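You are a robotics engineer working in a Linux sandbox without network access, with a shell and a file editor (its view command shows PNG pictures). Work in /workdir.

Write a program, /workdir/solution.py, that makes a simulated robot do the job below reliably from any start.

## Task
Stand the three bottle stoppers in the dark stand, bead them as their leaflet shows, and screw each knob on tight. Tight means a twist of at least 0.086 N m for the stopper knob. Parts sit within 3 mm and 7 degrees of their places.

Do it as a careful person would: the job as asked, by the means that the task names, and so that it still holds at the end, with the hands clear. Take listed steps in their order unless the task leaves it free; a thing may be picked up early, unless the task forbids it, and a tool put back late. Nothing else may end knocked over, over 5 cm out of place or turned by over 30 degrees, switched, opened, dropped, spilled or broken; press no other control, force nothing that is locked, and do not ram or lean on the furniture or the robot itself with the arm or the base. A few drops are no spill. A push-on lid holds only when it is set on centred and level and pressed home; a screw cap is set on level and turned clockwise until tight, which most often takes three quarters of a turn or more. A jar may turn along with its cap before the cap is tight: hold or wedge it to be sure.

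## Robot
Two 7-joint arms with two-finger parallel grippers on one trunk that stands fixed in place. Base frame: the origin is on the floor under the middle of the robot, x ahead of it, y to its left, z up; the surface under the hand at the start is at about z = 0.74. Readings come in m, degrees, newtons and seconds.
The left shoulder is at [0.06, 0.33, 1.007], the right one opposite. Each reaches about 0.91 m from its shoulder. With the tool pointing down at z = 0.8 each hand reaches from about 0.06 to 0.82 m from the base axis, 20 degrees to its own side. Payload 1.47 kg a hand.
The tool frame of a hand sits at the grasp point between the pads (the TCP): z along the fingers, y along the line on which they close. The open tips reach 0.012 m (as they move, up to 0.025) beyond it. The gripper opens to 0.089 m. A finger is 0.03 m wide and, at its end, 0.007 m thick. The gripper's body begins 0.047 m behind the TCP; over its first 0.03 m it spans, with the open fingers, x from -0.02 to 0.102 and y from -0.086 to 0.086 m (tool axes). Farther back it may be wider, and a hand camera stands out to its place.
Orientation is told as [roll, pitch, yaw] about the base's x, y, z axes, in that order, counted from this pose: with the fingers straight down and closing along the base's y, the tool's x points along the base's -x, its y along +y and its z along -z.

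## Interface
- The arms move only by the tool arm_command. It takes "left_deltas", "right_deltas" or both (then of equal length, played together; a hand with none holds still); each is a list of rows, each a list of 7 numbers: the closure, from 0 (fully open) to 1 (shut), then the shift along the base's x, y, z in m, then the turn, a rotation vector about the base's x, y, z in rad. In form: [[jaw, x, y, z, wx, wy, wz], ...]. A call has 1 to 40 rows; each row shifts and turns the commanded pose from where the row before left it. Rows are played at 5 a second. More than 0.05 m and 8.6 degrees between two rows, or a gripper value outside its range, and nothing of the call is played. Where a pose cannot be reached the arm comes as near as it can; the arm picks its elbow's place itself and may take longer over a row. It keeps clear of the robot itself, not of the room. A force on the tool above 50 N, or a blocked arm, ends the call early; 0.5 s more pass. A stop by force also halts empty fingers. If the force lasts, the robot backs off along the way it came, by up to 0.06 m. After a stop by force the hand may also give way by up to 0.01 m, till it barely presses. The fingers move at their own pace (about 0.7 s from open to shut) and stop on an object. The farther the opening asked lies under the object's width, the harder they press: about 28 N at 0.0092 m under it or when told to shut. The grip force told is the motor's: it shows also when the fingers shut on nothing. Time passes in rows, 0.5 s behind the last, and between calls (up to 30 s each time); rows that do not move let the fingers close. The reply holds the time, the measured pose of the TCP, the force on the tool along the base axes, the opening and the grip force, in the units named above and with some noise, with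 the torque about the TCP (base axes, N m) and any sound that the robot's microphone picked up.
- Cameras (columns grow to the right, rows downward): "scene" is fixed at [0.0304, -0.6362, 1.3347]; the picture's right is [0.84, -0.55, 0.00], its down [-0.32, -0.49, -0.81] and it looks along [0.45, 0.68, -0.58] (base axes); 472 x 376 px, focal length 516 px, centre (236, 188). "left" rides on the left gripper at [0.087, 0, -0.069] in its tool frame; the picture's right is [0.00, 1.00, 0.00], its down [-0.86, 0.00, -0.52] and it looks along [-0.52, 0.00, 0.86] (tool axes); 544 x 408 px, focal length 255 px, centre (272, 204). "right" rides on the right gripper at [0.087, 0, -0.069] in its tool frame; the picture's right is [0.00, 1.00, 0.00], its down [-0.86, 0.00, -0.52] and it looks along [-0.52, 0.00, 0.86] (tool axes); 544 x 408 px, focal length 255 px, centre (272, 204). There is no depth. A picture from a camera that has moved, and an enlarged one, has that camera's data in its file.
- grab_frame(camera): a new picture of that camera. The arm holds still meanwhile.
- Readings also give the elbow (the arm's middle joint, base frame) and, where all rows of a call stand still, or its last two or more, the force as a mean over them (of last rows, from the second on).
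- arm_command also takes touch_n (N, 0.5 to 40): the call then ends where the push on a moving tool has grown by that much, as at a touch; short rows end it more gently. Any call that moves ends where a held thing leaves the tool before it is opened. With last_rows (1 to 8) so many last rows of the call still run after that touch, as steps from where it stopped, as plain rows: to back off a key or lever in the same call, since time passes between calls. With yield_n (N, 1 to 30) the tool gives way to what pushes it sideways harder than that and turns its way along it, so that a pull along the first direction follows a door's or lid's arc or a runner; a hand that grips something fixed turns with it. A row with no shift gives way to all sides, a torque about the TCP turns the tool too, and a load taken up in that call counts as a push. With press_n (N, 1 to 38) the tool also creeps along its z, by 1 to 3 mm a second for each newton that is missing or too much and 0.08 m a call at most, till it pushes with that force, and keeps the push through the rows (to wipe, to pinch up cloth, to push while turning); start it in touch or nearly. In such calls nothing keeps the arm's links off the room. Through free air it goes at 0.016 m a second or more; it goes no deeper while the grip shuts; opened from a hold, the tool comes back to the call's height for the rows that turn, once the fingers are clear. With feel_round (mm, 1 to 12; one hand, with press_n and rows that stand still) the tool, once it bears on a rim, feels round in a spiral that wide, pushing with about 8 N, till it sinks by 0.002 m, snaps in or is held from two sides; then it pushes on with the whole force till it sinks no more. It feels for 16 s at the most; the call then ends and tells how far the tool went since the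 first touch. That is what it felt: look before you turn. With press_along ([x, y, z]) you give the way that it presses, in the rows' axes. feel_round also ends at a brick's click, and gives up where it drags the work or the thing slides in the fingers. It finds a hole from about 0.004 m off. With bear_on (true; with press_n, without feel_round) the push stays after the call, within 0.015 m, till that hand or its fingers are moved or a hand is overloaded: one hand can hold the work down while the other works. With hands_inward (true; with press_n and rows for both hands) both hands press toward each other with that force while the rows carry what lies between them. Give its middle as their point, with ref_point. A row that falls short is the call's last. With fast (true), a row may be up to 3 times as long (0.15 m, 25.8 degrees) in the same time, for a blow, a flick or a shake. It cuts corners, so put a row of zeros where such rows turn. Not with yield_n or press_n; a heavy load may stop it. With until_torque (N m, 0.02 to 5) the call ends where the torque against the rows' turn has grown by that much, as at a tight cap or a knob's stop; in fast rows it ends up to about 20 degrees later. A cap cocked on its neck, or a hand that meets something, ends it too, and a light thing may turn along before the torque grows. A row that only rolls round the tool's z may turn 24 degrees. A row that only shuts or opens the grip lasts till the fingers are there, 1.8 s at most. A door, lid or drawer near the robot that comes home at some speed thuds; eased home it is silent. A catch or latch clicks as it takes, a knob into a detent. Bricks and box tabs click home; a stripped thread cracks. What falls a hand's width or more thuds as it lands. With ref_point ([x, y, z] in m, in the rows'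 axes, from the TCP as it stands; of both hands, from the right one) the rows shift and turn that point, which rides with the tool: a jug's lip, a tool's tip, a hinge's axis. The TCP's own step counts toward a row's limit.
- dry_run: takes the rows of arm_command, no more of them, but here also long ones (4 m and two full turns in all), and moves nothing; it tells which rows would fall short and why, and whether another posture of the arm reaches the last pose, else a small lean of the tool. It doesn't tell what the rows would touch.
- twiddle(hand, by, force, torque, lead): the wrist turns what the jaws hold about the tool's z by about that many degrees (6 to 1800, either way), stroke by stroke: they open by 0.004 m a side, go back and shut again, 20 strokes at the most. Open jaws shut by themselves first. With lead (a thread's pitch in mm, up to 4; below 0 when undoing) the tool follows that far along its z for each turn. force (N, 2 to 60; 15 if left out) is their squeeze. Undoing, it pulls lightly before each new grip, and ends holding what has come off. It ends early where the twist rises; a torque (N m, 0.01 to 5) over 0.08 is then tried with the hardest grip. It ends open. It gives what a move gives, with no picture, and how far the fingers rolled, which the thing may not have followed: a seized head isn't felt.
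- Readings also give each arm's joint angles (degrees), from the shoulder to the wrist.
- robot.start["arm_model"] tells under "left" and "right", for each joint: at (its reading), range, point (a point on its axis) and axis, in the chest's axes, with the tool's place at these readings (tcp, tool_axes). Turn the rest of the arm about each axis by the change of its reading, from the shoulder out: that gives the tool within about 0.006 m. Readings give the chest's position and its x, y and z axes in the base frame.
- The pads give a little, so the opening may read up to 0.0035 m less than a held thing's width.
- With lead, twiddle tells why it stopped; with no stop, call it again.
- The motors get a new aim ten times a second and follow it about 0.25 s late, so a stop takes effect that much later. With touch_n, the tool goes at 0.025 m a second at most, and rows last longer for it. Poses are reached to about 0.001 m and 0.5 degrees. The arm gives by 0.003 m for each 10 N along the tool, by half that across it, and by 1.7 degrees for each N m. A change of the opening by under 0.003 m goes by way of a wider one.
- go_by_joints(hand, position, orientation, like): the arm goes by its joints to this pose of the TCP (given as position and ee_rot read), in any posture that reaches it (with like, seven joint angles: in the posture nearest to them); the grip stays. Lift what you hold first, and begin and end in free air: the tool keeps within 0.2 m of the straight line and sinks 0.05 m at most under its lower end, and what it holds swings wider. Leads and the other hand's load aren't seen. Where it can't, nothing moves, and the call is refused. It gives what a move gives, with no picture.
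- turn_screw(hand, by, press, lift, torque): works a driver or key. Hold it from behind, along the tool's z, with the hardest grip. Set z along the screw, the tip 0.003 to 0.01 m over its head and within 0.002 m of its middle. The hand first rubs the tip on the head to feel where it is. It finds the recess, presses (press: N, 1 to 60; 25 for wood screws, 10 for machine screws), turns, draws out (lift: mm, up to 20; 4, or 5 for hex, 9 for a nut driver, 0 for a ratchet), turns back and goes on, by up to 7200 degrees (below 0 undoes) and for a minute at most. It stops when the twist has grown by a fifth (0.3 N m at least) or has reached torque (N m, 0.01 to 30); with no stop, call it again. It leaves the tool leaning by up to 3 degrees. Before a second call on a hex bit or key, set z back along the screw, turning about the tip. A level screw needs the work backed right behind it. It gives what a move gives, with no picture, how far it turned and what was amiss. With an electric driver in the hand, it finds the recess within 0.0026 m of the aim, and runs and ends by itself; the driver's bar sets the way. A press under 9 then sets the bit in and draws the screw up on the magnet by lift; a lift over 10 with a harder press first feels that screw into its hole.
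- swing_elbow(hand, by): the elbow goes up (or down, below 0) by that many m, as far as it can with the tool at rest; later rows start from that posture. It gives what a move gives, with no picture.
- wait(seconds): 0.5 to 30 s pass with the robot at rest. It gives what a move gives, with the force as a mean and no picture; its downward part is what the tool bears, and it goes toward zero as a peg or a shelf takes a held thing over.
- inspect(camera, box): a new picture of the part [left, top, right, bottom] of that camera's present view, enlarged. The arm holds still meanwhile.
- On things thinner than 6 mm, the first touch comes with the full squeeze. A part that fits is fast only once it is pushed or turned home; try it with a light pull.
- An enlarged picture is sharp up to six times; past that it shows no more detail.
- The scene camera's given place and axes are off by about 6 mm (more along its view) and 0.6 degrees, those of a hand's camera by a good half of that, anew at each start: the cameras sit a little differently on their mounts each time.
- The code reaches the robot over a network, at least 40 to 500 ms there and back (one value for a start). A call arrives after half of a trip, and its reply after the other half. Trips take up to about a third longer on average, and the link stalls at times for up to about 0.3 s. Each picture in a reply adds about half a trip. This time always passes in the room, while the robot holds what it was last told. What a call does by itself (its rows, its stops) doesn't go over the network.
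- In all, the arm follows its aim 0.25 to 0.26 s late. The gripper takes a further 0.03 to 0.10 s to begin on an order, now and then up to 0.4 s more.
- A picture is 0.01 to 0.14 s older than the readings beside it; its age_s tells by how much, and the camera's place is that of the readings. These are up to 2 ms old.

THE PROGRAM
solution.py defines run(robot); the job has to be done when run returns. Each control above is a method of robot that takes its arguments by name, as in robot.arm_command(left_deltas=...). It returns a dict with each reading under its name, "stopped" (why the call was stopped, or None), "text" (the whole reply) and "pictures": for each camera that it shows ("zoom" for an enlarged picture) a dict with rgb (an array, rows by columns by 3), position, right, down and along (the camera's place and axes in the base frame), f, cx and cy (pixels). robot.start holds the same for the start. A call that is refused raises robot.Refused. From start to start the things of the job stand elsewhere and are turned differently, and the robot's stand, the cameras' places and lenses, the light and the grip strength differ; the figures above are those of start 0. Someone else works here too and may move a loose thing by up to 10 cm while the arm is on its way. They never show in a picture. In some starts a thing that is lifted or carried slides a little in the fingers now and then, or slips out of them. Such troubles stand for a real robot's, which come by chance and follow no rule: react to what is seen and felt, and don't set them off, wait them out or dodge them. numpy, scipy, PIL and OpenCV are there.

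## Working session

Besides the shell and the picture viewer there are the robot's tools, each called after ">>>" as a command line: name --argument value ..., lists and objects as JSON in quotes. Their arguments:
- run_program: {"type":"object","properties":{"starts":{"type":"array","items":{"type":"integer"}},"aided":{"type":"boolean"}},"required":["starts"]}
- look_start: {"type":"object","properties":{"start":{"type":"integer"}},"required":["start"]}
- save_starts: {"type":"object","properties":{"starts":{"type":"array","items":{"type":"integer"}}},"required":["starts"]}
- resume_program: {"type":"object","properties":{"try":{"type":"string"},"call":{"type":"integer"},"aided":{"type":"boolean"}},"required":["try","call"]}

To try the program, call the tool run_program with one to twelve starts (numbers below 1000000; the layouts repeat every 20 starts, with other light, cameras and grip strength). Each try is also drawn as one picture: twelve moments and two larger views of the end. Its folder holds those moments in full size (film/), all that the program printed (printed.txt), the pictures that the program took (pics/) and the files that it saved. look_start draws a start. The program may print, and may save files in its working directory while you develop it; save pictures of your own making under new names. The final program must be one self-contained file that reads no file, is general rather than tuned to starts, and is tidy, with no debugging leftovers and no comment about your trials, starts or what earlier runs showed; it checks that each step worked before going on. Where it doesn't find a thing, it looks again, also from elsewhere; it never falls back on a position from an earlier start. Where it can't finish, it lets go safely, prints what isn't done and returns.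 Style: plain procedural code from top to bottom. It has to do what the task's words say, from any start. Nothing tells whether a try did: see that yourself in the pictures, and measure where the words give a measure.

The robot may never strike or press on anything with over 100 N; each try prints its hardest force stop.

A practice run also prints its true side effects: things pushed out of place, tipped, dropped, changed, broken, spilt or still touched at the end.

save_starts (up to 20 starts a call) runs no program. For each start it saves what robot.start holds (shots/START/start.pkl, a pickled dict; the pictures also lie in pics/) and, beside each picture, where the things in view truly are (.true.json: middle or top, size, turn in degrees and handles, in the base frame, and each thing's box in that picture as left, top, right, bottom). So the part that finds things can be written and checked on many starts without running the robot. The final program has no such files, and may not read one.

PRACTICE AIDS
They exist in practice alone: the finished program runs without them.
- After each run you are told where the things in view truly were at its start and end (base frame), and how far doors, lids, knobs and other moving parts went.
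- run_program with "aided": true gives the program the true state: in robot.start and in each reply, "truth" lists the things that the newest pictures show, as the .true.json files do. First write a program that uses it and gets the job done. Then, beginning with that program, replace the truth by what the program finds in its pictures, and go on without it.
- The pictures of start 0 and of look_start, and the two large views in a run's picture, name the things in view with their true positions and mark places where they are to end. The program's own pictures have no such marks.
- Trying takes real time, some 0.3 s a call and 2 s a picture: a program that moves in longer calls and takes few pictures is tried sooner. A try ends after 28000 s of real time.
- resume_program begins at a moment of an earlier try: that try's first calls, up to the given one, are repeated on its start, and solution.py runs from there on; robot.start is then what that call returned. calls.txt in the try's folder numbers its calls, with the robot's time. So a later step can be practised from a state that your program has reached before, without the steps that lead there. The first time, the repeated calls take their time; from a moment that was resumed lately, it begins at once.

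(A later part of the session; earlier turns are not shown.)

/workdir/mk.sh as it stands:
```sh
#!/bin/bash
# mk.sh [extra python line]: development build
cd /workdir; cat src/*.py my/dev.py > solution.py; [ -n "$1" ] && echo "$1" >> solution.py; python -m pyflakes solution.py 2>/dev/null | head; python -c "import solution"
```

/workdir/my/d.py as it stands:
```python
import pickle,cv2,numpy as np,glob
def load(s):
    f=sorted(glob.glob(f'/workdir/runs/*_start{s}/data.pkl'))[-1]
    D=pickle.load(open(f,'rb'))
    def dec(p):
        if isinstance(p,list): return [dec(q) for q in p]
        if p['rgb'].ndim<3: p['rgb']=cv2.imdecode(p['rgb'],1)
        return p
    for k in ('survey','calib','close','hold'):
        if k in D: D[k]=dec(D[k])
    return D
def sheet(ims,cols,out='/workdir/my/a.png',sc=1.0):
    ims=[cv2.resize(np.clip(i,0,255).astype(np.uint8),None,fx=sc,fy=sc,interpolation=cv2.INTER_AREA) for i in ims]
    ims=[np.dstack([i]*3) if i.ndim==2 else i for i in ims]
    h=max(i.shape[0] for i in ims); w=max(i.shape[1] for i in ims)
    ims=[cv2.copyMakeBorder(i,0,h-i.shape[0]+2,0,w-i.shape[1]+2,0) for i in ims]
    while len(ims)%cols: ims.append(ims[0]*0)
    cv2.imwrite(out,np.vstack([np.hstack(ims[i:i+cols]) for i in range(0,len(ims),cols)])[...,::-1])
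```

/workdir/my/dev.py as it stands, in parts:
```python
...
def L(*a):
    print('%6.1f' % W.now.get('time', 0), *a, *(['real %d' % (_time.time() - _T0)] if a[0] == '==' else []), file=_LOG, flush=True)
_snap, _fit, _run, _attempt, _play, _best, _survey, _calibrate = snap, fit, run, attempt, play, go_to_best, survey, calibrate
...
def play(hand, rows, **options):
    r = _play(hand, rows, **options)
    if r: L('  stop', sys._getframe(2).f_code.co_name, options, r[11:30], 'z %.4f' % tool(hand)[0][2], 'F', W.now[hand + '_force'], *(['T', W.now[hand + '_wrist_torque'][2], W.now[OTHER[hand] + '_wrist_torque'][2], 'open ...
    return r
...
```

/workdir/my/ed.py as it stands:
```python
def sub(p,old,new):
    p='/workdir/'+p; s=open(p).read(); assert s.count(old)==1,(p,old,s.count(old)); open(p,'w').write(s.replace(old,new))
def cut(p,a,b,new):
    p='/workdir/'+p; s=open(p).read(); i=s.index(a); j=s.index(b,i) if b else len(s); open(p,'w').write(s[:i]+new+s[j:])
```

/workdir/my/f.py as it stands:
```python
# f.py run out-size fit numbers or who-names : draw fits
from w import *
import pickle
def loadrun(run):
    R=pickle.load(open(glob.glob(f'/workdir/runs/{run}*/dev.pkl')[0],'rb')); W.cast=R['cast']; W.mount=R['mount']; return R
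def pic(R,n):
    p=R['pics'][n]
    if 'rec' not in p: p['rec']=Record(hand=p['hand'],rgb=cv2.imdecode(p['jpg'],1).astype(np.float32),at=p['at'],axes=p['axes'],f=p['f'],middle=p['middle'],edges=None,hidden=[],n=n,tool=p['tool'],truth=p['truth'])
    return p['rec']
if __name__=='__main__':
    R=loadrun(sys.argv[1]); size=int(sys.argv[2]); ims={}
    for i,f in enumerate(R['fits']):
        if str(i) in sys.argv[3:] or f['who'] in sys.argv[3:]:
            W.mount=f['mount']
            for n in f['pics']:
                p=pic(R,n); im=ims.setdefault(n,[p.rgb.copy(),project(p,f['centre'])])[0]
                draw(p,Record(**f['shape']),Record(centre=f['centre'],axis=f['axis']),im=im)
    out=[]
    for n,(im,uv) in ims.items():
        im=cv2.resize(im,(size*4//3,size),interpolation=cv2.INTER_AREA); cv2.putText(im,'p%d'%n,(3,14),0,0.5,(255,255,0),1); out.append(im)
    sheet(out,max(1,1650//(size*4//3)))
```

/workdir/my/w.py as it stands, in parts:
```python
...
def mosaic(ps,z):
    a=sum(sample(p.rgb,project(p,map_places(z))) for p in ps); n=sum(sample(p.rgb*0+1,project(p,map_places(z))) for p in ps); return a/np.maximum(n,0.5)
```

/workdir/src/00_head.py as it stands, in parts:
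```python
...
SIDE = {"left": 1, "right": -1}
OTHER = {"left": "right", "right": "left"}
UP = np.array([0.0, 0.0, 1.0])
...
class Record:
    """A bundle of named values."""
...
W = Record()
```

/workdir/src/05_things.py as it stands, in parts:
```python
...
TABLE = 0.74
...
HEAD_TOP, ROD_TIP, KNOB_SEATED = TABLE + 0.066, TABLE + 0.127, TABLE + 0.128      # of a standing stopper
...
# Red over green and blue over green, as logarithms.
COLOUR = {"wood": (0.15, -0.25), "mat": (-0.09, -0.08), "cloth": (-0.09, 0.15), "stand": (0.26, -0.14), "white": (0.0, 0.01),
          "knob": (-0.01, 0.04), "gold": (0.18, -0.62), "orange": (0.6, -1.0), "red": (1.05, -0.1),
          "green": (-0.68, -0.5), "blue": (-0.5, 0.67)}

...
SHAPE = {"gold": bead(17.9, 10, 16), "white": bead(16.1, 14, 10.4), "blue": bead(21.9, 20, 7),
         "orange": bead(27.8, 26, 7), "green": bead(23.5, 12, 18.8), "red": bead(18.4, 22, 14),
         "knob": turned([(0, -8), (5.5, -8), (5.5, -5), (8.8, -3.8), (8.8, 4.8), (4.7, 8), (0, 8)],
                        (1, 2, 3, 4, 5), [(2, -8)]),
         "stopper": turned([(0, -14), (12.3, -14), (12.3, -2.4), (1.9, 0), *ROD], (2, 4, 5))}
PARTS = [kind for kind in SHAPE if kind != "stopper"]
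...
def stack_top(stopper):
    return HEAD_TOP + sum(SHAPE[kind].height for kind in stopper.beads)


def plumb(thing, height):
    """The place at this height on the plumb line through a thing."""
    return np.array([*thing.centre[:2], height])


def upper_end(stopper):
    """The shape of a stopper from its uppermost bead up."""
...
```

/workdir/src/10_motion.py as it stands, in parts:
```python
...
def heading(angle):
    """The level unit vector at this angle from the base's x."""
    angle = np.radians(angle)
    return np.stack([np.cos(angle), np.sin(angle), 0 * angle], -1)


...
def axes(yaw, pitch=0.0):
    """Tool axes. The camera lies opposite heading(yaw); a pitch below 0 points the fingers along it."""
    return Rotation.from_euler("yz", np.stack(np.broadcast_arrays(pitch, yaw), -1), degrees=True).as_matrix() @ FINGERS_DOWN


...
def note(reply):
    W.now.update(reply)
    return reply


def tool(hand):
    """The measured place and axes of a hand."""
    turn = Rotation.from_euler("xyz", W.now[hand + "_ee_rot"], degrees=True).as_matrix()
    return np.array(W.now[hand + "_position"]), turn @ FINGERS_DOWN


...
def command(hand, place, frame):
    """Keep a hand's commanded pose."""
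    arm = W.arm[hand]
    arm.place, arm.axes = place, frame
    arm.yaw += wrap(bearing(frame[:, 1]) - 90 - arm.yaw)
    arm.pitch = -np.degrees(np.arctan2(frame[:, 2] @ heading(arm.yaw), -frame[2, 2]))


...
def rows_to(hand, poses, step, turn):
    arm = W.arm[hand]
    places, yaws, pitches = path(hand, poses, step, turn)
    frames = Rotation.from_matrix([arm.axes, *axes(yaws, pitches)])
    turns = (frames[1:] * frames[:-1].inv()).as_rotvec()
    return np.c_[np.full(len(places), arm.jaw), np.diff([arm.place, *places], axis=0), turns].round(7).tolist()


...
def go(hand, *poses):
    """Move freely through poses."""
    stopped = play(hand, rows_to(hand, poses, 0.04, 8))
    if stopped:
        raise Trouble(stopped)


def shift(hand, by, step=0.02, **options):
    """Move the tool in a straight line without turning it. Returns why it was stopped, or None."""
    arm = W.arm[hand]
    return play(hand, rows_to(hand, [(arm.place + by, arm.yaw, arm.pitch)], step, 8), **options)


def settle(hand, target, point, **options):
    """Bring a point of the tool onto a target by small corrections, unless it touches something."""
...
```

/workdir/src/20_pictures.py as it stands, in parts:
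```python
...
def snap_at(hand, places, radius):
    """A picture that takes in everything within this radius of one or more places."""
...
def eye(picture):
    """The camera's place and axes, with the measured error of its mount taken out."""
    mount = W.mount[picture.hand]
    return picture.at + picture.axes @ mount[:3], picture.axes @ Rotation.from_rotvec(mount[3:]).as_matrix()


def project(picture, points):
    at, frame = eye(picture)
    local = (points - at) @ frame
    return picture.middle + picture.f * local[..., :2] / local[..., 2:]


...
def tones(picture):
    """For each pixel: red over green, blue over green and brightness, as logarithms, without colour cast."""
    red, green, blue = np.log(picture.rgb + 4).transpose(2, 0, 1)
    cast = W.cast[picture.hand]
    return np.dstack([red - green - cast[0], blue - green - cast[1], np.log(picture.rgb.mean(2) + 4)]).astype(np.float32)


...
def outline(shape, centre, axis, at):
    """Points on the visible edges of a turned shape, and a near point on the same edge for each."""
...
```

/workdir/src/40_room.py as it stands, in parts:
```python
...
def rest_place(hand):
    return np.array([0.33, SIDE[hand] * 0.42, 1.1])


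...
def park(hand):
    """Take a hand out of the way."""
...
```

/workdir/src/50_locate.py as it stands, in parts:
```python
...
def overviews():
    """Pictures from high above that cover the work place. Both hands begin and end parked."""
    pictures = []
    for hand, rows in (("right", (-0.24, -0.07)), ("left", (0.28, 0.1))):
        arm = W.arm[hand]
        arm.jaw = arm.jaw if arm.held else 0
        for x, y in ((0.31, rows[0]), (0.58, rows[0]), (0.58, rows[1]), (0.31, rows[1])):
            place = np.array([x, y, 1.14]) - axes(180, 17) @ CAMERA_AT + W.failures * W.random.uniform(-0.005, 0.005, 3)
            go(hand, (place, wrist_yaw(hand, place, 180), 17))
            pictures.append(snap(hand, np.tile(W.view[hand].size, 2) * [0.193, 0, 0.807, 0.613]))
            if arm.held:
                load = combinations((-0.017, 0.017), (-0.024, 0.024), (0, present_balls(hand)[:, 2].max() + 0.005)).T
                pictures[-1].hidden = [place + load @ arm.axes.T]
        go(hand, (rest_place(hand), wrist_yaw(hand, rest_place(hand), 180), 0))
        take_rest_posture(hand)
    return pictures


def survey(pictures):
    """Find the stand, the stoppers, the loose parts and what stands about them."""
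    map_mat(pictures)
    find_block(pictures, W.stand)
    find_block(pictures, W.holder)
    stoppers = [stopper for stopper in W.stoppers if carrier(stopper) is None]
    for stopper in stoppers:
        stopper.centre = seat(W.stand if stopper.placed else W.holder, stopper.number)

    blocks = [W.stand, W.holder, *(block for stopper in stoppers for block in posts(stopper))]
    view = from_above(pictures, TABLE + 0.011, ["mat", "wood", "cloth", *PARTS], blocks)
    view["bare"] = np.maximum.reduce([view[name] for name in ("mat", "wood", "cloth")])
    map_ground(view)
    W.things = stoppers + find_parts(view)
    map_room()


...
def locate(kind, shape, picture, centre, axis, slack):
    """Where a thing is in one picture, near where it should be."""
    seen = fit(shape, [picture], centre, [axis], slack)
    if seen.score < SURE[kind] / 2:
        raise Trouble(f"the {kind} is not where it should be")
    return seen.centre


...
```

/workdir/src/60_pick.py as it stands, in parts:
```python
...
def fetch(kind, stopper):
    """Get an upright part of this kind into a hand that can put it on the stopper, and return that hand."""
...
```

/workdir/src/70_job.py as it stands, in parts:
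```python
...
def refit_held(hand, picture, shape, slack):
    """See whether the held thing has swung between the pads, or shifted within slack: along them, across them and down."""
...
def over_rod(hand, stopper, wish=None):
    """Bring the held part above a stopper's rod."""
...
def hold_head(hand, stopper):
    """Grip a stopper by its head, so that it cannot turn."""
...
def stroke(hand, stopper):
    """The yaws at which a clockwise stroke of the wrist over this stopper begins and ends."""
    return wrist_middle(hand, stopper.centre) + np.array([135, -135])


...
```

```bash
cd /workdir && cat my/w.py; cat > my/k6.py <<'EOF'
from f import *
for s in (142,143,146,148,152,156,157,158):
    R=loadrun(f'024_start{s}'); d={'left':[],'right':[]}; last=None
    for f in R['fits']:
        if f['who']=='refit_held' and f['name']!='whole':
            p=R['pics'][f['pics'][0]]; c0=(f['centre0']-p['tool'][0])@p['tool'][1]; c=(f['centre']-p['tool'][0])@p['tool'][1]
            if abs(c0[1])<1e-7: d[p['hand']].append('%s %.1f,%.1f'%(f['name'][:2],*((c-c0)[:2]*1000)))
    for h in d: print(s,h,R['mount'][h]*1000,' | '.join(d[h]))
EOF
cd my && python k6.py
```

```text
import glob,sys,time
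exec(''.join(open(f).read() for f in sorted(glob.glob('/workdir/src/*.py'))))
from d import load,sheet
np.set_printoptions(precision=2,suppress=True,linewidth=200)
def P(p):
    if isinstance(p,list): return [P(q) for q in p]
    return Record(hand=p['hand'],rgb=p['rgb'].astype(np.float32),at=np.array(p['position']),axes=np.array([p['right'],p['down'],p['along']]).T,f=p['f'],middle=np.array([p['cx'],p['cy']])-0.5,edges=None,hidden=[],thing=p.get('thing'),tool=p['tool'])
def get(s):
    D=load(s); W.mount={h:np.zeros(6) for h in HANDS}; W.cast={}
    R=Record(truth=D['truth'],**{k:P(D[k]) for k in ('survey','calib','close','hold') if k in D})
    for h in HANDS: measure_cast(h,[p for p in R.survey if p.hand==h])
    return R
def draw(pic,shape,pose,crop=None,im=None,col=(255,0,255)):
    im=pic.rgb.copy() if im is None else im
    for u,v in project(pic,outline(shape,pose.centre,pose.axis,eye(pic)[0])[0]): cv2.circle(im,(int(round(u)),int(round(v))),1,col,-1)
    if crop:
        u,v=project(pic,pose.centre); im=cv2.getRectSubPix(im,(crop,crop),(float(u),float(v)))
    return im
def getc(s):
    D=get(s); m=np.load(f'/workdir/my/mount{s}.npy'); D.mount={h:m[i,:6] for i,h in enumerate(HANDS)}; D.cast=dict(W.cast); W.mount=D.mount; return D
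def kind(t): return 'knob' if 'knob' in t['name'] else 'stopper' if 'bottle' in t['name'] else t['name'].split()[0]

def mosaic(ps,z):
    a=sum(sample(p.rgb,project(p,map_places(z))) for p in ps); n=sum(sample(p.rgb*0+1,project(p,map_places(z))) for p in ps); return a/np.maximum(n,0.5)
142 left [-1.21  2.4   1.01 -6.16  6.21  6.8 ] go -0.3,0.7 | wh 0.1,0.5 | go -0.3,-0.2 | go 0.1,-0.8 | wh -0.0,-0.8 | re 0.2,-1.3 | wh -0.2,-1.4 | go 0.1,0.1 | kn 1.1,-2.4 | kn 1.6,-1.6
142 right [-3.88 -1.03  3.83  3.5  -0.08 -0.25] gr 0.5,-0.7 | bl 0.1,-0.1 | or -0.2,0.2 | kn 0.4,-0.4
143 left [-1.53  2.96  9.58  2.24  3.13 -4.02] bl -0.2,-1.2 | wh -0.7,-0.5 | re 0.1,-1.1 | wh 0.4,-1.0 | go 0.0,-1.1 | kn 3.0,0.5
143 right [-0.73  1.02  0.98  2.6  -1.11 -3.25] go -0.4,-0.1 | wh -0.3,-0.1 | gr 0.4,-0.5 | or -0.3,0.7 | go -1.8,-0.1 | go 0.1,-0.2 | kn -1.0,0.6
146 left [ 0.71  2.62 -1.38 -0.02  4.3  -2.74] go -0.2,1.4 | wh 0.7,-0.6 | go 0.3,-0.4 | kn -0.1,0.7 | kn -0.8,0.7 | kn -2.7,0.8 | kn -1.4,0.9
146 right [ 0.75 -4.14 11.24  3.02  0.98  4.56] wh 0.3,0.4 | gr 0.4,0.5 | bl 0.9,0.4 | or 2.9,0.6 | go 0.5,0.2 | go 0.2,0.4 | wh -0.6,0.2 | re 0.3,0.4 | kn -0.3,0.4
148 left [ 0.54 -2.21  0.3   2.05 -4.88 -1.16] go 0.1,-0.4 | wh 0.5,-0.8 | gr -0.0,-0.7 | go -1.5,-1.2 | wh -0.3,-0.2 | go -0.7,0.2 | kn 2.6,-1.2 | kn -0.8,-1.2 | kn -0.4,-1.3
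148 right [-5.11  1.54 -1.93 -1.76 -5.1   4.42] bl 0.2,0.5 | or -0.0,0.9 | go 0.1,-0.1 | wh 0.3,-0.0 | re 0.1,-0.4
152 left [ 0.39 -0.13  0.3   1.11  8.15  0.35] go -0.2,-1.0 | wh -1.5,-1.0 | go -0.2,-0.7 | wh -0.2,-0.9 | re -2.5,-0.9 | wh -0.5,-1.4 | go 0.0,-1.1 | kn 1.1,-1.0 | kn 1.9,-1.1 | kn 2.6,-0.8
152 right [ 1.09 -2.84 -2.49 -5.68  2.31  2.75] gr -0.8,-0.0 | bl -0.0,-0.1 | or -0.7,-0.3 | go -1.0,0.0
156 left [ 1.16  1.24  0.36 -4.13 -5.44 -0.32] go 0.0,-0.8 | wh -0.6,-1.0 | gr 0.5,-1.1 | go 1.3,-0.7 | wh -0.1,-0.9 | re 0.1,-0.9 | wh -0.2,-1.7 | go -1.2,1.6 | kn 0.6,1.1 | kn -2.7,1.6
156 right [ 1.96  0.16 -0.71 -2.15  2.58  0.38] bl -0.9,-0.5 | or 0.3,0.2 | go -0.0,0.1 | kn -1.0,-0.4
157 left [ 2.65 -2.98 -2.05  5.3  -2.59 -2.94] go 0.1,1.5 | kn 0.4,-0.6
157 right [ 0.28  0.45 -3.83  5.46 -3.74  1.5 ] go -0.1,0.7 | wh -0.2,0.7 | gr -0.2,0.9 | bl -0.8,1.1 | or -0.3,0.4 | go -0.6,-0.4 | go 0.3,1.0 | wh -3.4,0.7 | re -0.4,-0.3 | wh -0.5,-0.3
158 left [ 3.59  0.21 -4.77 -5.71 -0.73 -1.45] go -0.0,1.4 | wh -2.7,-1.0 | re -1.6,1.8 | wh 0.1,1.3
158 right [ 0.47  0.15  3.12 -2.16 -1.8   0.24] gr -0.6,0.5 | bl -0.6,0.4 | or 0.1,0.7 | go -0.1,0.2 | go -0.6,0.7 | wh -0.2,0.8
```

```bash
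cd /workdir && cat > my/k7.py <<'EOF'
from f import *
ims=[]
for s,ks in ((146,(0,1,2,3,4)),(143,(0,1)),(152,(0,2)),(148,(0,))):
    R=loadrun(f'024_start{s}'); k=-1
    for i,f in enumerate(R['fits']):
        if f['who']=='refit_held' and f['name']=='knob':
            W.mount=f['mount']; p=pic(R,f['pics'][0]); c0=(f['centre0']-p.tool[0])@p.tool[1]; c=(f['centre']-p.tool[0])@p.tool[1]
            if abs(c0[1])>1e-7: continue
            k+=1
            if k not in ks: continue
            g=R['fits'][i+1]; im=np.clip(255*(p.rgb/255)**0.7,0,255)
            u,v=project(p,(f['centre']*0.6+0.4*(g['centre']+0.055*UP))); sc=2
            im=cv2.resize(cv2.getRectSubPix(im,(160,250),(float(u),float(v))),None,fx=sc,fy=sc,interpolation=cv2.INTER_CUBIC)
            for sh,pose,col in ((SHAPE['knob'],f,(255,0,255)),(Record(**g['shape']),g,(0,255,0))):
                for a,b in project(p,outline(sh,pose['centre'],pose['axis'],eye(p)[0])[0]): cv2.circle(im,(int(round((a-u+80)*sc-0.5)),int(round((b-v+125)*sc-0.5))),1,col,-1)
            cv2.putText(im,'%d.%d %.1f,%.1f z%.1f'%(s,k,*((c-c0)[:2]*1000),c0[2]*1000),(3,14),0,0.5,(255,255,0),1); ims.append(im)
sheet(ims,5)
EOF
cd my && python k7.py
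```

```text
(no output)
```

View /workdir/my/a.png

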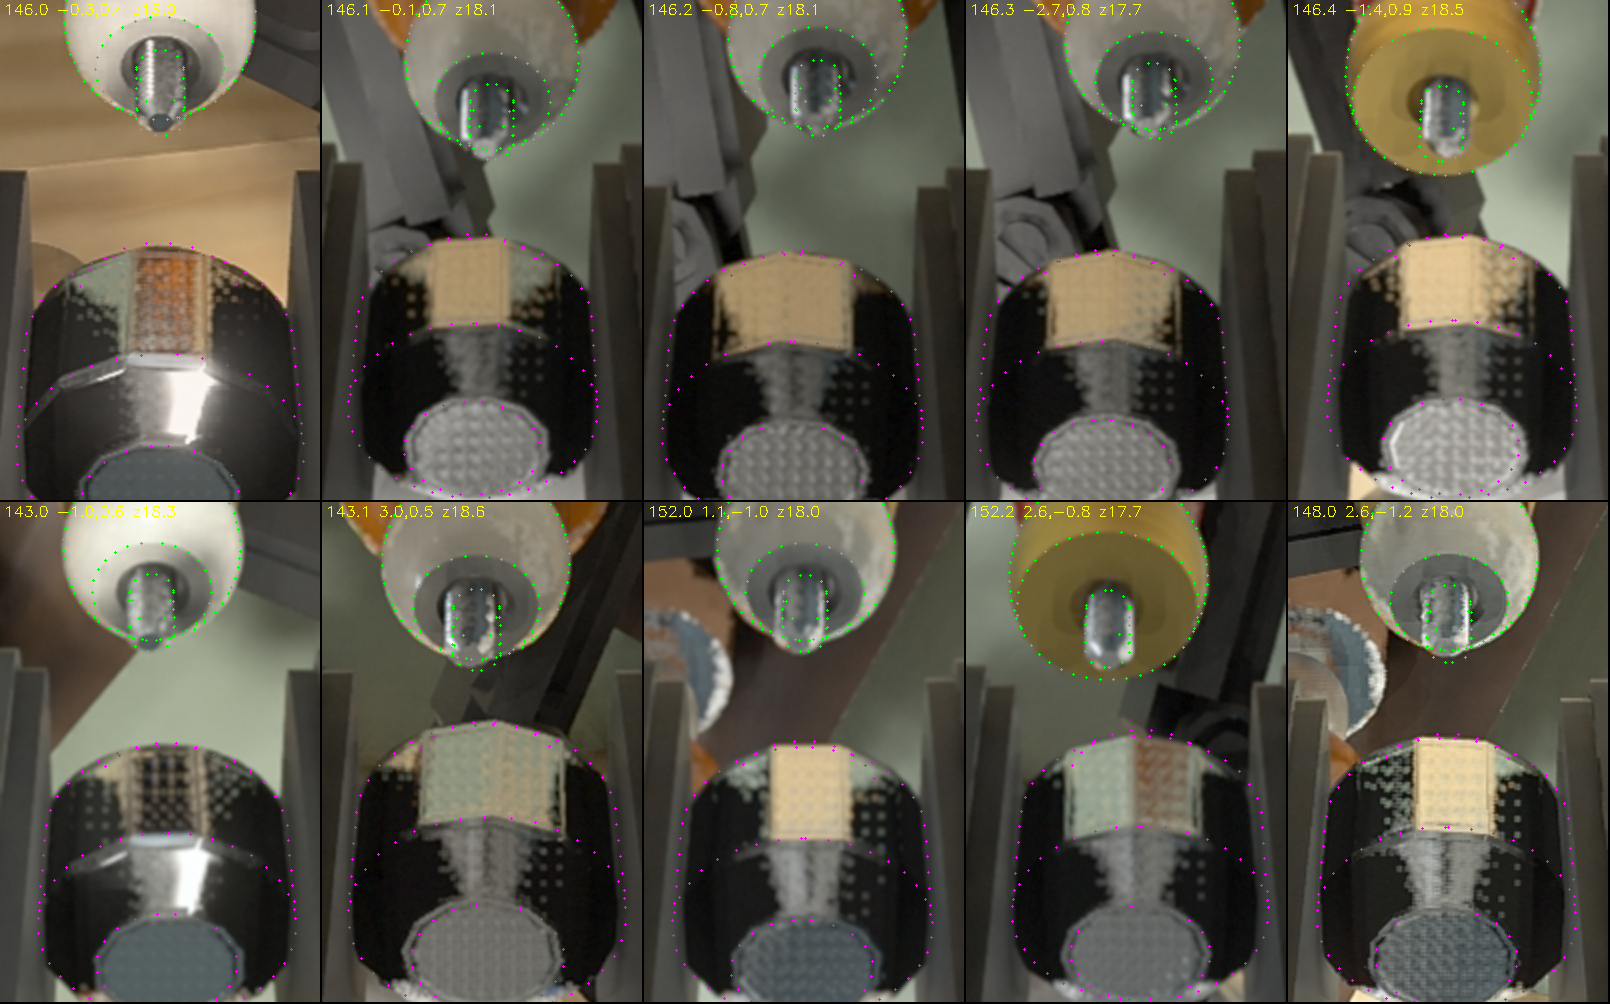

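```bash
cd /workdir && cat > my/k8.py <<'EOF'
from f import *
R=loadrun('024_start158'); ps=[pic(R,n) for n in range(8)]
m=mosaic(ps,TABLE+0.008)[::-1,::-1]
c=np.array([0.334,0.382,0.748]); ims=[cv2.resize(m,None,fx=0.8,fy=0.8)]
for p in ps[4:]:
    u,v=project(p,c); print(u,v,p.rgb.shape)
    ims.append(cv2.resize(cv2.getRectSubPix(p.rgb,(100,76),(float(u),float(v))),(400,304),interpolation=cv2.INTER_CUBIC))
im=np.hstack([ims[0],np.vstack([np.hstack(ims[1:3]),np.hstack(ims[3:5])])]); sheet([im],1)
EOF
cd my && python k8.py
```

```text
153.44225215728926 196.4778469846011 (408, 544, 3)
170.29755834814011 460.41002107591584 (408, 544, 3)
2.398375857386668 460.4232135645285 (408, 544, 3)
-47.19876541463873 196.29079982796475 (408, 544, 3)
```

View /workdir/my/a.png

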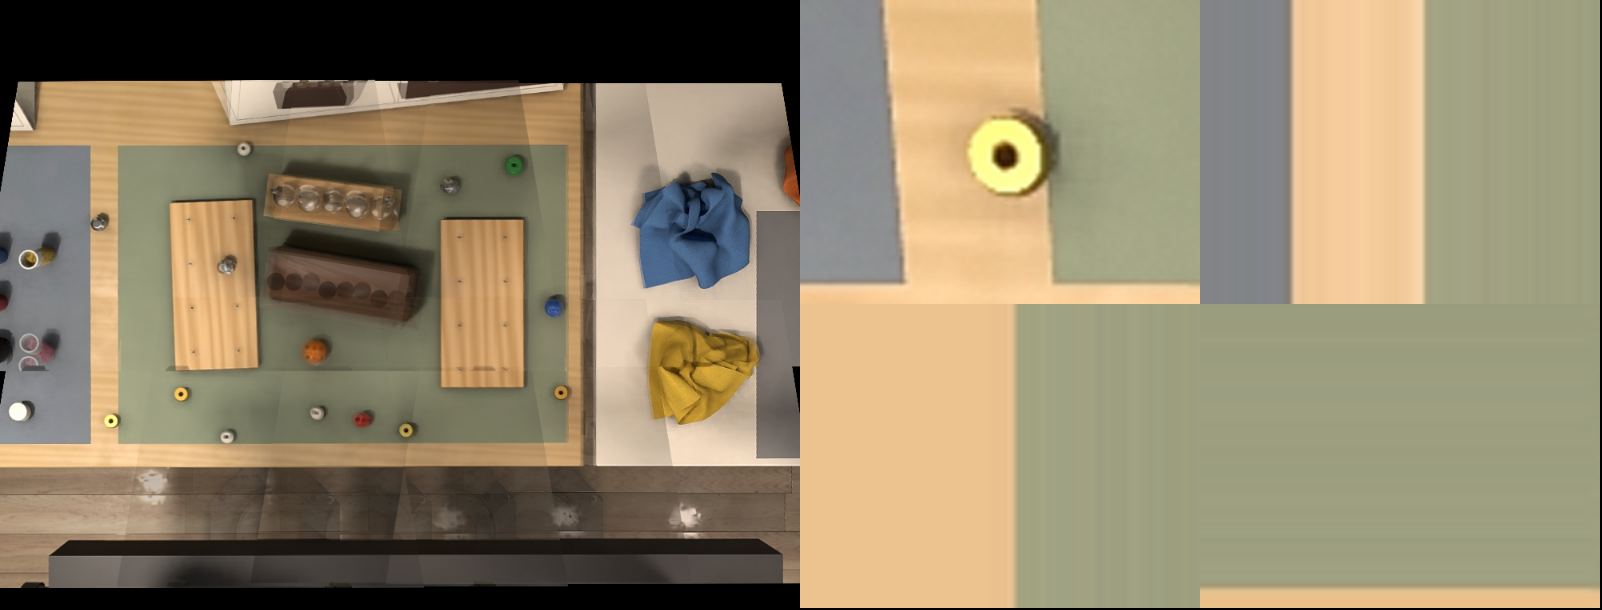

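```bash
cd /workdir && cat > my/e1.py <<'EOF'
from ed import *
sub('src/05_things.py','''COLOUR = {"wood": (0.15, -0.25), "mat": (-0.09, -0.08), "cloth": (-0.09, 0.15), "stand": (0.26, -0.14), "white": (0.0, 0.01),
          "knob": (-0.01, 0.04), "gold": (0.18, -0.62), "orange": (0.6, -1.0), "red": (1.05, -0.1),
          "green": (-0.68, -0.5), "blue": (-0.5, 0.67)}''','''COLOUR = {"wood": (0.15, -0.25), "mat": (-0.09, -0.08), "cloth": (-0.09, 0.15), "stand": (0.26, -0.14),
          "white": (0.0, 0.01), "knob": (-0.01, 0.04), "gold": (0.18, -0.62), "glaring gold": (0.0, -0.52),
          "orange": (0.6, -1.0), "red": (1.05, -0.1), "green": (-0.68, -0.5), "blue": (-0.5, 0.67)}''')
sub('src/20_pictures.py','''    cast = W.cast[picture.hand]
''','''    cast = W.cast[picture.hand][:, None, None] * (picture.rgb[..., 1] < 250)      # overexposed pixels have none
''')
sub('src/50_locate.py','''["mat", "wood", "cloth", *PARTS], blocks)
''','''["mat", "wood", "cloth", "glaring gold", *PARTS], blocks)
    view["gold"] = np.minimum(view["gold"] + view["glaring gold"], 1)
''')
sub('src/50_locate.py','W.failures * W.random.uniform(-0.005, 0.005, 3)','W.failures * W.random.uniform(-1, 1, 3) * [0.01, 0.01, 0]')
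EOF
(cd my && python e1.py); cat > my/x2.py <<'EOF'

def experiment(stopper):
    hand = fetch('knob', stopper); park(hand); hold_head(OTHER[hand], stopper)
    arm, held = W.arm[hand], W.arm[hand].held
    first, last = stroke(hand, stopper)
    over_rod(hand, stopper, first)
    shape = SHAPE['knob']
    def see():
        picture = snap_at(hand, [arm.place + arm.axes @ held.centre, plumb(stopper, stack_top(stopper))], 0.021)
        refit_held(hand, picture, shape, [0.004, 0.001, 0])
        stopper.centre = locate("stopper", upper_end(stopper), picture, stopper.centre, UP, [0.008, 0.008, 0])
    see()
    mouth = held.centre - 0.008 * held.axis; aim = stopper.centre.copy(); F = axes(arm.yaw)
    def where():
        place, frame = tool(hand); m = place + frame @ mouth
        return np.r_[((m - aim) @ F)[:2] * 1000, (ROD_TIP - m[2]) * 1000]
    def touch(off):
        target = np.r_[aim[:2], ROD_TIP + 0.002] + F @ np.r_[off, 0] / 1000
        for gain in (1, 0.7, 0.7, 0.7):
            place, frame = tool(hand); e = target - place - frame @ mouth
            if np.linalg.norm(e[:2]) < 0.0002 and abs(e[2]) < 0.0006: break
            shift(hand, gain * e)
        a = where(); _play(hand, rows_to(hand, [(arm.place - 0.008 * UP, arm.yaw, 0)], 0.0007, 8), touch_n=3)
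        return a, where()
    def lift(): shift(hand, (0.002 + where()[2] / 1000) * UP)
    settle(hand, np.r_[aim[:2], ROD_TIP + 0.006], mouth)
    pts = sorted(itertools.product(np.arange(-2, 2.1, 0.8), repeat=2), key=lambda p: p[0] ** 2 + 2 * p[1] ** 2)
    for off in [(0, 0)] + pts:
        a, b = touch(off); lift(); L('S', np.round(off, 1), a[:2], b)
        if b[2] > 2.4: break
    c = b[:2]; ins = []
    for i, x in enumerate(np.arange(-1.2, 1.3, 0.4)):
        o = []
        for y in np.arange(-1.2, 1.3, 0.4)[::1 - 2 * (i % 2)]:
            a, b = touch(c + [x, y]); lift(); o.append('%.1f,%.1f(%.1f,%.1f):%.1f' % (*a[:2], *(b - a)[:2], b[2]))
            if b[2] > 2.4: ins.append(a[:2])
        L('G', *o[::1 - 2 * (i % 2)])
    c = np.mean(ins, 0) if ins else c; L('centre', c, len(ins))
    still = [[1, 0, 0, 0, 0, 0, 0]]
    def raw(rows, **k):
        r = note(W.robot.arm_command(**{hand + '_deltas': rows}, **k)); command(hand, *tool(hand)); return r
    circle = np.diff([[0, 0, 0]] + [0.0006 * heading(a) for a in range(0, 361, 45)] + [[0, 0, 0]], axis=0)
    ways = {'hard': lambda: raw([[1, 0, 0, -0.0005, 0, 0, 0]] * 14, touch_n=7),
            'press': lambda: raw(still * 8, press_n=5),
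            'yield': lambda: raw(still * 8, press_n=5, yield_n=1),
            'roll': lambda: raw([[1, 0, 0, 0, 0, 0, s * 0.05] for s in (0, 1, 1, -1, -1, 1, 1, -1, -1)], press_n=5, ref_point=(arm.axes @ mouth).tolist()),
            'circle': lambda: raw([[1, *d.tolist(), 0, 0, 0] for d in circle], press_n=3)}
    yaw0 = arm.yaw
    for name, way in ways.items():
        o = []
        for r, ang in ((0.8, 0), (0.8, 180), (0.8, 90), (1.2, 270), (1.2, 0), (1.2, 180), (1.6, 90)):
            a, b = touch(c + r * heading(ang)[:2])
            try: way()
            except W.robot.Refused as e: L(name, e); lift(); break
            d = where(); o.append('%.1f:%.1f>%.1f(%.1f,%.1f)' % (np.linalg.norm(a[:2] - c), b[2], d[2], *(d - b)[:2])); lift(); go(hand, (arm.place, yaw0, 0))
        L(name, *o)
        shift(hand, 0.016 * UP); see(); m2 = held.centre - 0.008 * held.axis; c = c + ((stopper.centre - aim - arm.axes @ (m2 - mouth)) @ F)[:2] * 1000; aim = stopper.centre.copy(); c = c - ((stopper.centre - aim) @ F)[:2] * 1000
        c = np.mean(ins, 0) if ins else c; mouth = m2
        settle(hand, np.r_[aim[:2], ROD_TIP + 0.006], mouth)
    shift(hand, 0.01 * UP)
    middle = arm.place + arm.axes @ held.centre
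    poses = [(middle - axes(yaw) @ held.centre, yaw, 0) for yaw in np.linspace(arm.yaw, last, 36)[1:]]
    L('J0', W.now[hand + '_joint angles']); play(hand, rows_to(hand, poses, 0.04, 8.4)[::2]); L('J1', W.now[hand + '_joint angles'])
    try: park(hand); L('parked', W.now[hand + '_joint angles'])
    except W.robot.Refused as e:
        L('refused', e, W.now[hand + '_joint angles'], W.now[hand + '_elbow'], W.now[OTHER[hand] + '_joint angles'])
        for k in (dict(), dict(like=[SIDE[hand] * 20, -35, 0, 125, 0, 90, 0])):
            for place in (rest_place(hand) + [0, 0, -0.08], rest_place(hand) + [0.08, -SIDE[hand] * 0.05, 0]):
                try: note(W.robot.go_by_joints(hand=hand, position=place.tolist(), orientation=[0, 0, 180], **k)); L('ok', k, place * 1000, W.now[hand + '_joint angles'])
                except W.robot.Refused as e: L('no', k, place * 1000, e)
_att = attempt
def attempt(name, step, *a):
    if a and a[0].number != 1: return True
    if step is screw_knob: L('==', name); experiment(*a); raise KeyboardInterrupt
    return _att(name, step, *a)
EOF
./mk.sh "$(cat my/x2.py)"
```

```text
(no output)
```

>>> run_program --starts '[160,157,146,143]'

```text
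start 160: the program ran to its end; ended at 1127 s after 828 calls; force stops 0; side effects: stopper stand is still touched; stopper is still touched; picture: runs/025_start160/film.png
truly, at the start (base frame, m): dark stopper stand middle [0.391, -0.024, 0.766], turned -98.0 degrees; bottle stopper middle [0.486, 0.039, 0.807], turned -94.0 degrees; gold disc bead middle [0.302, 0.132, 0.745], turned -10.0 degrees; blue ball bead middle [0.333, -0.27, 0.75], turned 160.0 degrees; gold disc bead middle [0.427, 0.276, 0.754], turned 28.0 degrees; white ball bead middle [0.442, -0.264, 0.747], turned -90.0 degrees; bottle stopper middle [0.482, -0.013, 0.807], turned -94.0 degrees; white ball bead middle [0.312, -0.085, 0.747], turned 117.0 degrees; orange ball bead middle [0.552, -0.178, 0.753], turned 108.0 degrees; white ball bead middle [0.26, 0.085, 0.747], turned 79.0 degrees; bottle stopper middle [0.479, -0.065, 0.807], turned -94.0 degrees; green ring bead middle [0.297, -0.006, 0.746], turned -90.0 degrees; gold disc bead middle [0.3, 0.2, 0.745], turned -123.0 degrees; red barrel bead middle [0.422, -0.192, 0.76], turned 138.0 degrees; gold disc bead middle [0.24, 0.04, 0.745], turned 37.0 degrees; stopper knob middle [0.573, -0.064, 0.748], turned 4.0 degrees
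truly, at the end (base frame, m): dark stopper stand middle [0.392, -0.027, 0.766], turned -96.0 degrees; bottle stopper middle [0.486, 0.039, 0.807], turned -94.0 degrees; gold disc bead middle [0.302, 0.132, 0.745], turned -10.0 degrees; blue ball bead middle [0.333, -0.27, 0.75], turned 160.0 degrees; gold disc bead middle [0.427, 0.276, 0.754], turned 28.0 degrees; white ball bead middle [0.392, -0.039, 0.858], turned -65.0 degrees; bottle stopper middle [0.392, -0.031, 0.813], turned -100.0 degrees; white ball bead middle [0.392, -0.033, 0.819], turned 122.0 degrees; orange ball bead middle [0.392, -0.036, 0.839], turned 102.0 degrees; white ball bead middle [0.26, 0.085, 0.747], turned 79.0 degrees; bottle stopper middle [0.479, -0.065, 0.807], turned -94.0 degrees; green ring bead middle [0.297, -0.006, 0.746], turned -90.0 degrees; gold disc bead middle [0.3, 0.2, 0.745], turned -123.0 degrees; red barrel bead middle [0.422, -0.192, 0.76], turned 138.0 degrees; gold disc bead middle [0.24, 0.04, 0.745], turned 37.0 degrees; stopper knob middle [0.391, -0.042, 0.877], turned -13.0 degrees
  ~~~~^^^^^^^^^^^^^^^
  File "solution.py", line 1380, in run
    if not attempt(*step):
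           ~~~~~~~^^^^^^^
  File "solution.py", line 1522, in attempt
    if step is screw_knob: L('==', name); experiment(*a); raise KeyboardInterrupt
                                          ~~~~~~~~~~^^^^
  File "solution.py", line 1512, in experiment
    try: park(hand); L('parked', W.now[hand + '_joint angles'])
         ~~~~^^^^^^
  File "solution.py", line 761, in park
    go(hand, *(route(hand, place, 180, 0) or straight_up))
    ~~^^^^^^^^^^^^^^^^^^^^^^^^^^^^^^^^^^^^^^^^^^^^^^^^^^^^
  File "solution.py", line 262, in go
    stopped = play(hand, rows_to(hand, poses, 0.04, 8))
  File "solution.py", line 1411, in play
    r = _play(hand, rows, **options)
  File "solution.py", line 254, in play
    raise Trouble("it slipped out of the fingers")
<run_path>.Trouble: it slipped out of the fingers

time 1127.3 calls 828 real 2622 MB 313

start 157: the program ran to its end; ended at 1262 s after 826 calls; force stops 0; side effects: stopper stand is still touched; stopper is still touched; picture: runs/025_start157/film.png
truly, at the start (base frame, m): dark stopper stand middle [0.457, -0.027, 0.766], turned -89.0 degrees; bottle stopper middle [0.6, 0.052, 0.807], turned -92.0 degrees; gold disc bead middle [0.564, 0.116, 0.745], turned -33.0 degrees; blue ball bead middle [0.449, -0.178, 0.759], turned 37.0 degrees; gold disc bead middle [0.563, 0.243, 0.745], turned -88.0 degrees; white ball bead middle [0.389, -0.061, 0.747], turned -128.0 degrees; bottle stopper middle [0.598, 0.0, 0.807], turned -92.0 degrees; white ball bead middle [0.381, 0.018, 0.747], turned -2.0 degrees; orange ball bead middle [0.291, -0.086, 0.753], turned 69.0 degrees; white ball bead middle [0.347, -0.024, 0.747], turned 122.0 degrees; bottle stopper middle [0.596, -0.052, 0.807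], turned -92.0 degrees; green ring bead middle [0.525, -0.082, 0.746], turned -180.0 degrees; gold disc bead middle [0.366, 0.074, 0.745], turned 96.0 degrees; red barrel bead middle [0.3, -0.271, 0.751], turned -131.0 degrees; gold disc bead middle [0.371, -0.278, 0.745], turned 122.0 degrees; stopper knob middle [0.438, -0.256, 0.749], turned -10.0 degrees
truly, at the end (base frame, m): dark stopper stand middle [0.457, -0.031, 0.766], turned -89.0 degrees; bottle stopper middle [0.6, 0.051, 0.807], turned -92.0 degrees; gold disc bead middle [0.564, 0.116, 0.745], turned -33.0 degrees; blue ball bead middle [0.449, -0.178, 0.759], turned 37.0 degrees; gold disc bead middle [0.563, 0.243, 0.745], turned -88.0 degrees; white ball bead middle [0.389, -0.061, 0.747], turned -128.0 degrees; bottle stopper middle [0.456, -0.032, 0.811], turned -82.0 degrees; white ball bead middle [0.456, -0.033, 0.817], turned -9.0 degrees; orange ball bead middle [0.456, -0.034, 0.836], turned 81.0 degrees; white ball bead middle [0.456, -0.036, 0.856], turned 136.0 degrees; bottle stopper middle [0.596, -0.052, 0.807], turned -92.0 degrees; green ring bead middle [0.525, -0.082, 0.746], turned -180.0 degrees; gold disc bead middle [0.366, 0.074, 0.745], turned 96.0 degrees; stopper knob middle [0.438, -0.256, 0.749], turned -10.0 degrees; stopper knob middle [0.489, 0.284, 0.748], turned 77.0 degrees; stopper knob middle [0.456, -0.037, 0.875], turned 103.0 degrees
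raceback (most recent call last):
  File "solution.py", line 1443, in run
    try: _run(_Robot(robot))
         ~~~~^^^^^^^^^^^^^^^
  File "solution.py", line 1380, in run
    if not attempt(*step):
           ~~~~~~~^^^^^^^
  File "solution.py", line 1522, in attempt
    if step is screw_knob: L('==', name); experiment(*a); raise KeyboardInterrupt
                                          ~~~~~~~~~~^^^^
  File "solution.py", line 1511, in experiment
    L('J0', W.now[hand + '_joint angles']); play(hand, rows_to(hand, poses, 0.04, 8.4)[::2]); L('J1', W.now[hand + '_joint angles'])
                                            ~~~~^^^^^^^^^^^^^^^^^^^^^^^^^^^^^^^^^^^^^^^^^^^^
  File "solution.py", line 1411, in play
    r = _play(hand, rows, **options)
  File "solution.py", line 254, in play
    raise Trouble("it slipped out of the fingers")
<run_path>.Trouble: it slipped out of the fingers

time 1261.6 calls 826 real 2706 MB 325

start 146: the program ran to its end; ended at 1292 s after 865 calls; force stops 0; side effects: stopper stand is still touched; stopper is still touched; picture: runs/025_start146/film.png
truly, at the start (base frame, m): dark stopper stand middle [0.322, -0.019, 0.766], turned 0.0 degrees; bottle stopper middle [0.467, 0.015, 0.807], turned -82.0 degrees; gold disc bead middle [0.54, 0.126, 0.745], turned 82.0 degrees; blue ball bead middle [0.581, -0.191, 0.75], turned 127.0 degrees; gold disc bead middle [0.398, -0.133, 0.745], turned 57.0 degrees; white ball bead middle [0.365, -0.32, 0.747], turned -144.0 degrees; bottle stopper middle [0.475, -0.037, 0.807], turned -82.0 degrees; white ball bead middle [0.343, 0.065, 0.756], turned -75.0 degrees; orange ball bead middle [0.318, -0.088, 0.753], turned 81.0 degrees; white ball bead middle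 [0.376, -0.078, 0.747], turned 178.0 degrees; bottle stopper middle [0.482, -0.088, 0.807], turned -82.0 degrees; green ring bead middle [0.559, -0.141, 0.746], turned 135.0 degrees; gold disc bead middle [0.329, 0.12, 0.754], turned 15.0 degrees; red barrel bead middle [0.502, -0.317, 0.751], turned 132.0 degrees; gold disc bead middle [0.223, -0.107, 0.745], turned -112.0 degrees; stopper knob middle [0.306, -0.252, 0.757], turned -177.0 degrees
truly, at the end (base frame, m): dark stopper stand middle [0.329, -0.014, 0.766], turned 1.0 degrees; bottle stopper middle [0.467, 0.015, 0.807], turned -82.0 degrees; gold disc bead middle [0.54, 0.126, 0.745], turned 82.0 degrees; blue ball bead middle [0.581, -0.191, 0.75], turned 127.0 degrees; gold disc bead middle [0.398, -0.133, 0.745], turned 57.0 degrees; white ball bead middle [0.329, -0.019, 0.822], turned -108.0 degrees; bottle stopper middle [0.329, -0.018, 0.816], turned -88.0 degrees; white ball bead middle [0.343, 0.065, 0.756], turned -75.0 degrees; orange ball bead middle [0.329, -0.023, 0.841], turned 72.0 degrees; white ball bead middle [0.328, -0.026, 0.861], turned 180.0 degrees; bottle stopper middle [0.482, -0.088, 0.807], turned -82.0 degrees; green ring bead middle [0.559, -0.141, 0.746], turned 135.0 degrees; gold disc bead middle [0.329, 0.12, 0.754], turned 15.0 degrees; red barrel bead middle [0.502, -0.317, 0.751], turned 132.0 degrees; gold disc bead middle [0.223, -0.107, 0.745], turned -112.0 degrees; stopper knob middle [0.328, -0.029, 0.88], turned 20.0 degrees
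white bead on stopper 2: the white is not where it should be
  ~~~~^^^^^^^^^^^^^^^
  File "solution.py", line 1380, in run
    if not attempt(*step):
           ~~~~~~~^^^^^^^
  File "solution.py", line 1522, in attempt
    if step is screw_knob: L('==', name); experiment(*a); raise KeyboardInterrupt
                                          ~~~~~~~~~~^^^^
  File "solution.py", line 1512, in experiment
    try: park(hand); L('parked', W.now[hand + '_joint angles'])
         ~~~~^^^^^^
  File "solution.py", line 761, in park
    go(hand, *(route(hand, place, 180, 0) or straight_up))
    ~~^^^^^^^^^^^^^^^^^^^^^^^^^^^^^^^^^^^^^^^^^^^^^^^^^^^^
  File "solution.py", line 262, in go
    stopped = play(hand, rows_to(hand, poses, 0.04, 8))
  File "solution.py", line 1411, in play
    r = _play(hand, rows, **options)
  File "solution.py", line 254, in play
    raise Trouble("it slipped out of the fingers")
<run_path>.Trouble: it slipped out of the fingers

time 1291.4 calls 865 real 2773 MB 326

start 143: the program ran to its end; ended at 1202 s after 855 calls; force stops 0; side effects: stopper stand is still touched; stopper knob0 is still touched; stopper is still touched; picture: runs/025_start143/film.png
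truly, at the start (base frame, m): dark stopper stand middle [0.414, 0.0, 0.766], turned -34.0 degrees; bottle stopper middle [0.605, 0.023, 0.807], turned -80.0 degrees; gold disc bead middle [0.507, 0.184, 0.754], turned -13.0 degrees; blue ball bead middle [0.612, 0.135, 0.75], turned -21.0 degrees; gold disc bead middle [0.543, 0.081, 0.745], turned 133.0 degrees; white ball bead middle [0.555, -0.182, 0.747], turned 67.0 degrees; bottle stopper middle [0.614, -0.028, 0.807], turned -80.0 degrees; white ball bead middle [0.654, 0.268, 0.747], turned -68.0 degrees; orange ball bead middle [0.34, -0.226, 0.762], turned 104.0 degrees; white ball bead middle [0.548, 0.018, 0.747], turned 97.0 degrees; bottle stopper middle [0.623, -0.079, 0.807], turned -80.0 degrees; green ring bead middle [0.339, -0.115, 0.751], turned -166.0 degrees; gold disc bead middle [0.398, 0.111, 0.745], turned -88.0 degrees; red barrel bead middle [0.394, -0.058, 0.75], turned 19.0 degrees; gold disc bead middle [0.415, -0.274, 0.745], turned 73.0 degrees; stopper knob middle [0.655, -0.167, 0.748], turned 64.0 degrees
truly, at the end (base frame, m): dark stopper stand middle [0.412, -0.001, 0.766], turned -35.0 degrees; bottle stopper middle [0.605, 0.023, 0.807], turned -80.0 degrees; gold disc bead middle [0.507, 0.184, 0.754], turned -13.0 degrees; blue ball bead middle [0.612, 0.135, 0.75], turned -21.0 degrees; gold disc bead middle [0.543, 0.081, 0.745], turned 133.0 degrees; white ball bead middle [0.412, 0.0, 0.813], turned 72.0 degrees; bottle stopper middle [0.412, 0.0, 0.807], turned -71.0 degrees; white ball bead middle [0.412, 0.002, 0.853], turned -64.0 degrees; orange ball bead middle [0.412, 0.0, 0.833], turned 107.0 degrees; white ball bead middle [0.548, 0.018, 0.747],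 turned 97.0 degrees; bottle stopper middle [0.623, -0.079, 0.807], turned -80.0 degrees; green ring bead middle [0.339, -0.115, 0.751], turned -166.0 degrees; gold disc bead middle [0.398, 0.111, 0.745], turned -88.0 degrees; red barrel bead middle [0.394, -0.058, 0.75], turned 19.0 degrees; gold disc bead middle [0.415, -0.274, 0.745], turned 73.0 degrees; stopper knob middle [0.329, -0.42, 1.082], turned -72.0 degrees
white bead on stopper 2: the white is not where it should be
time 1201.5 calls 855 real 2566 MB 334
```

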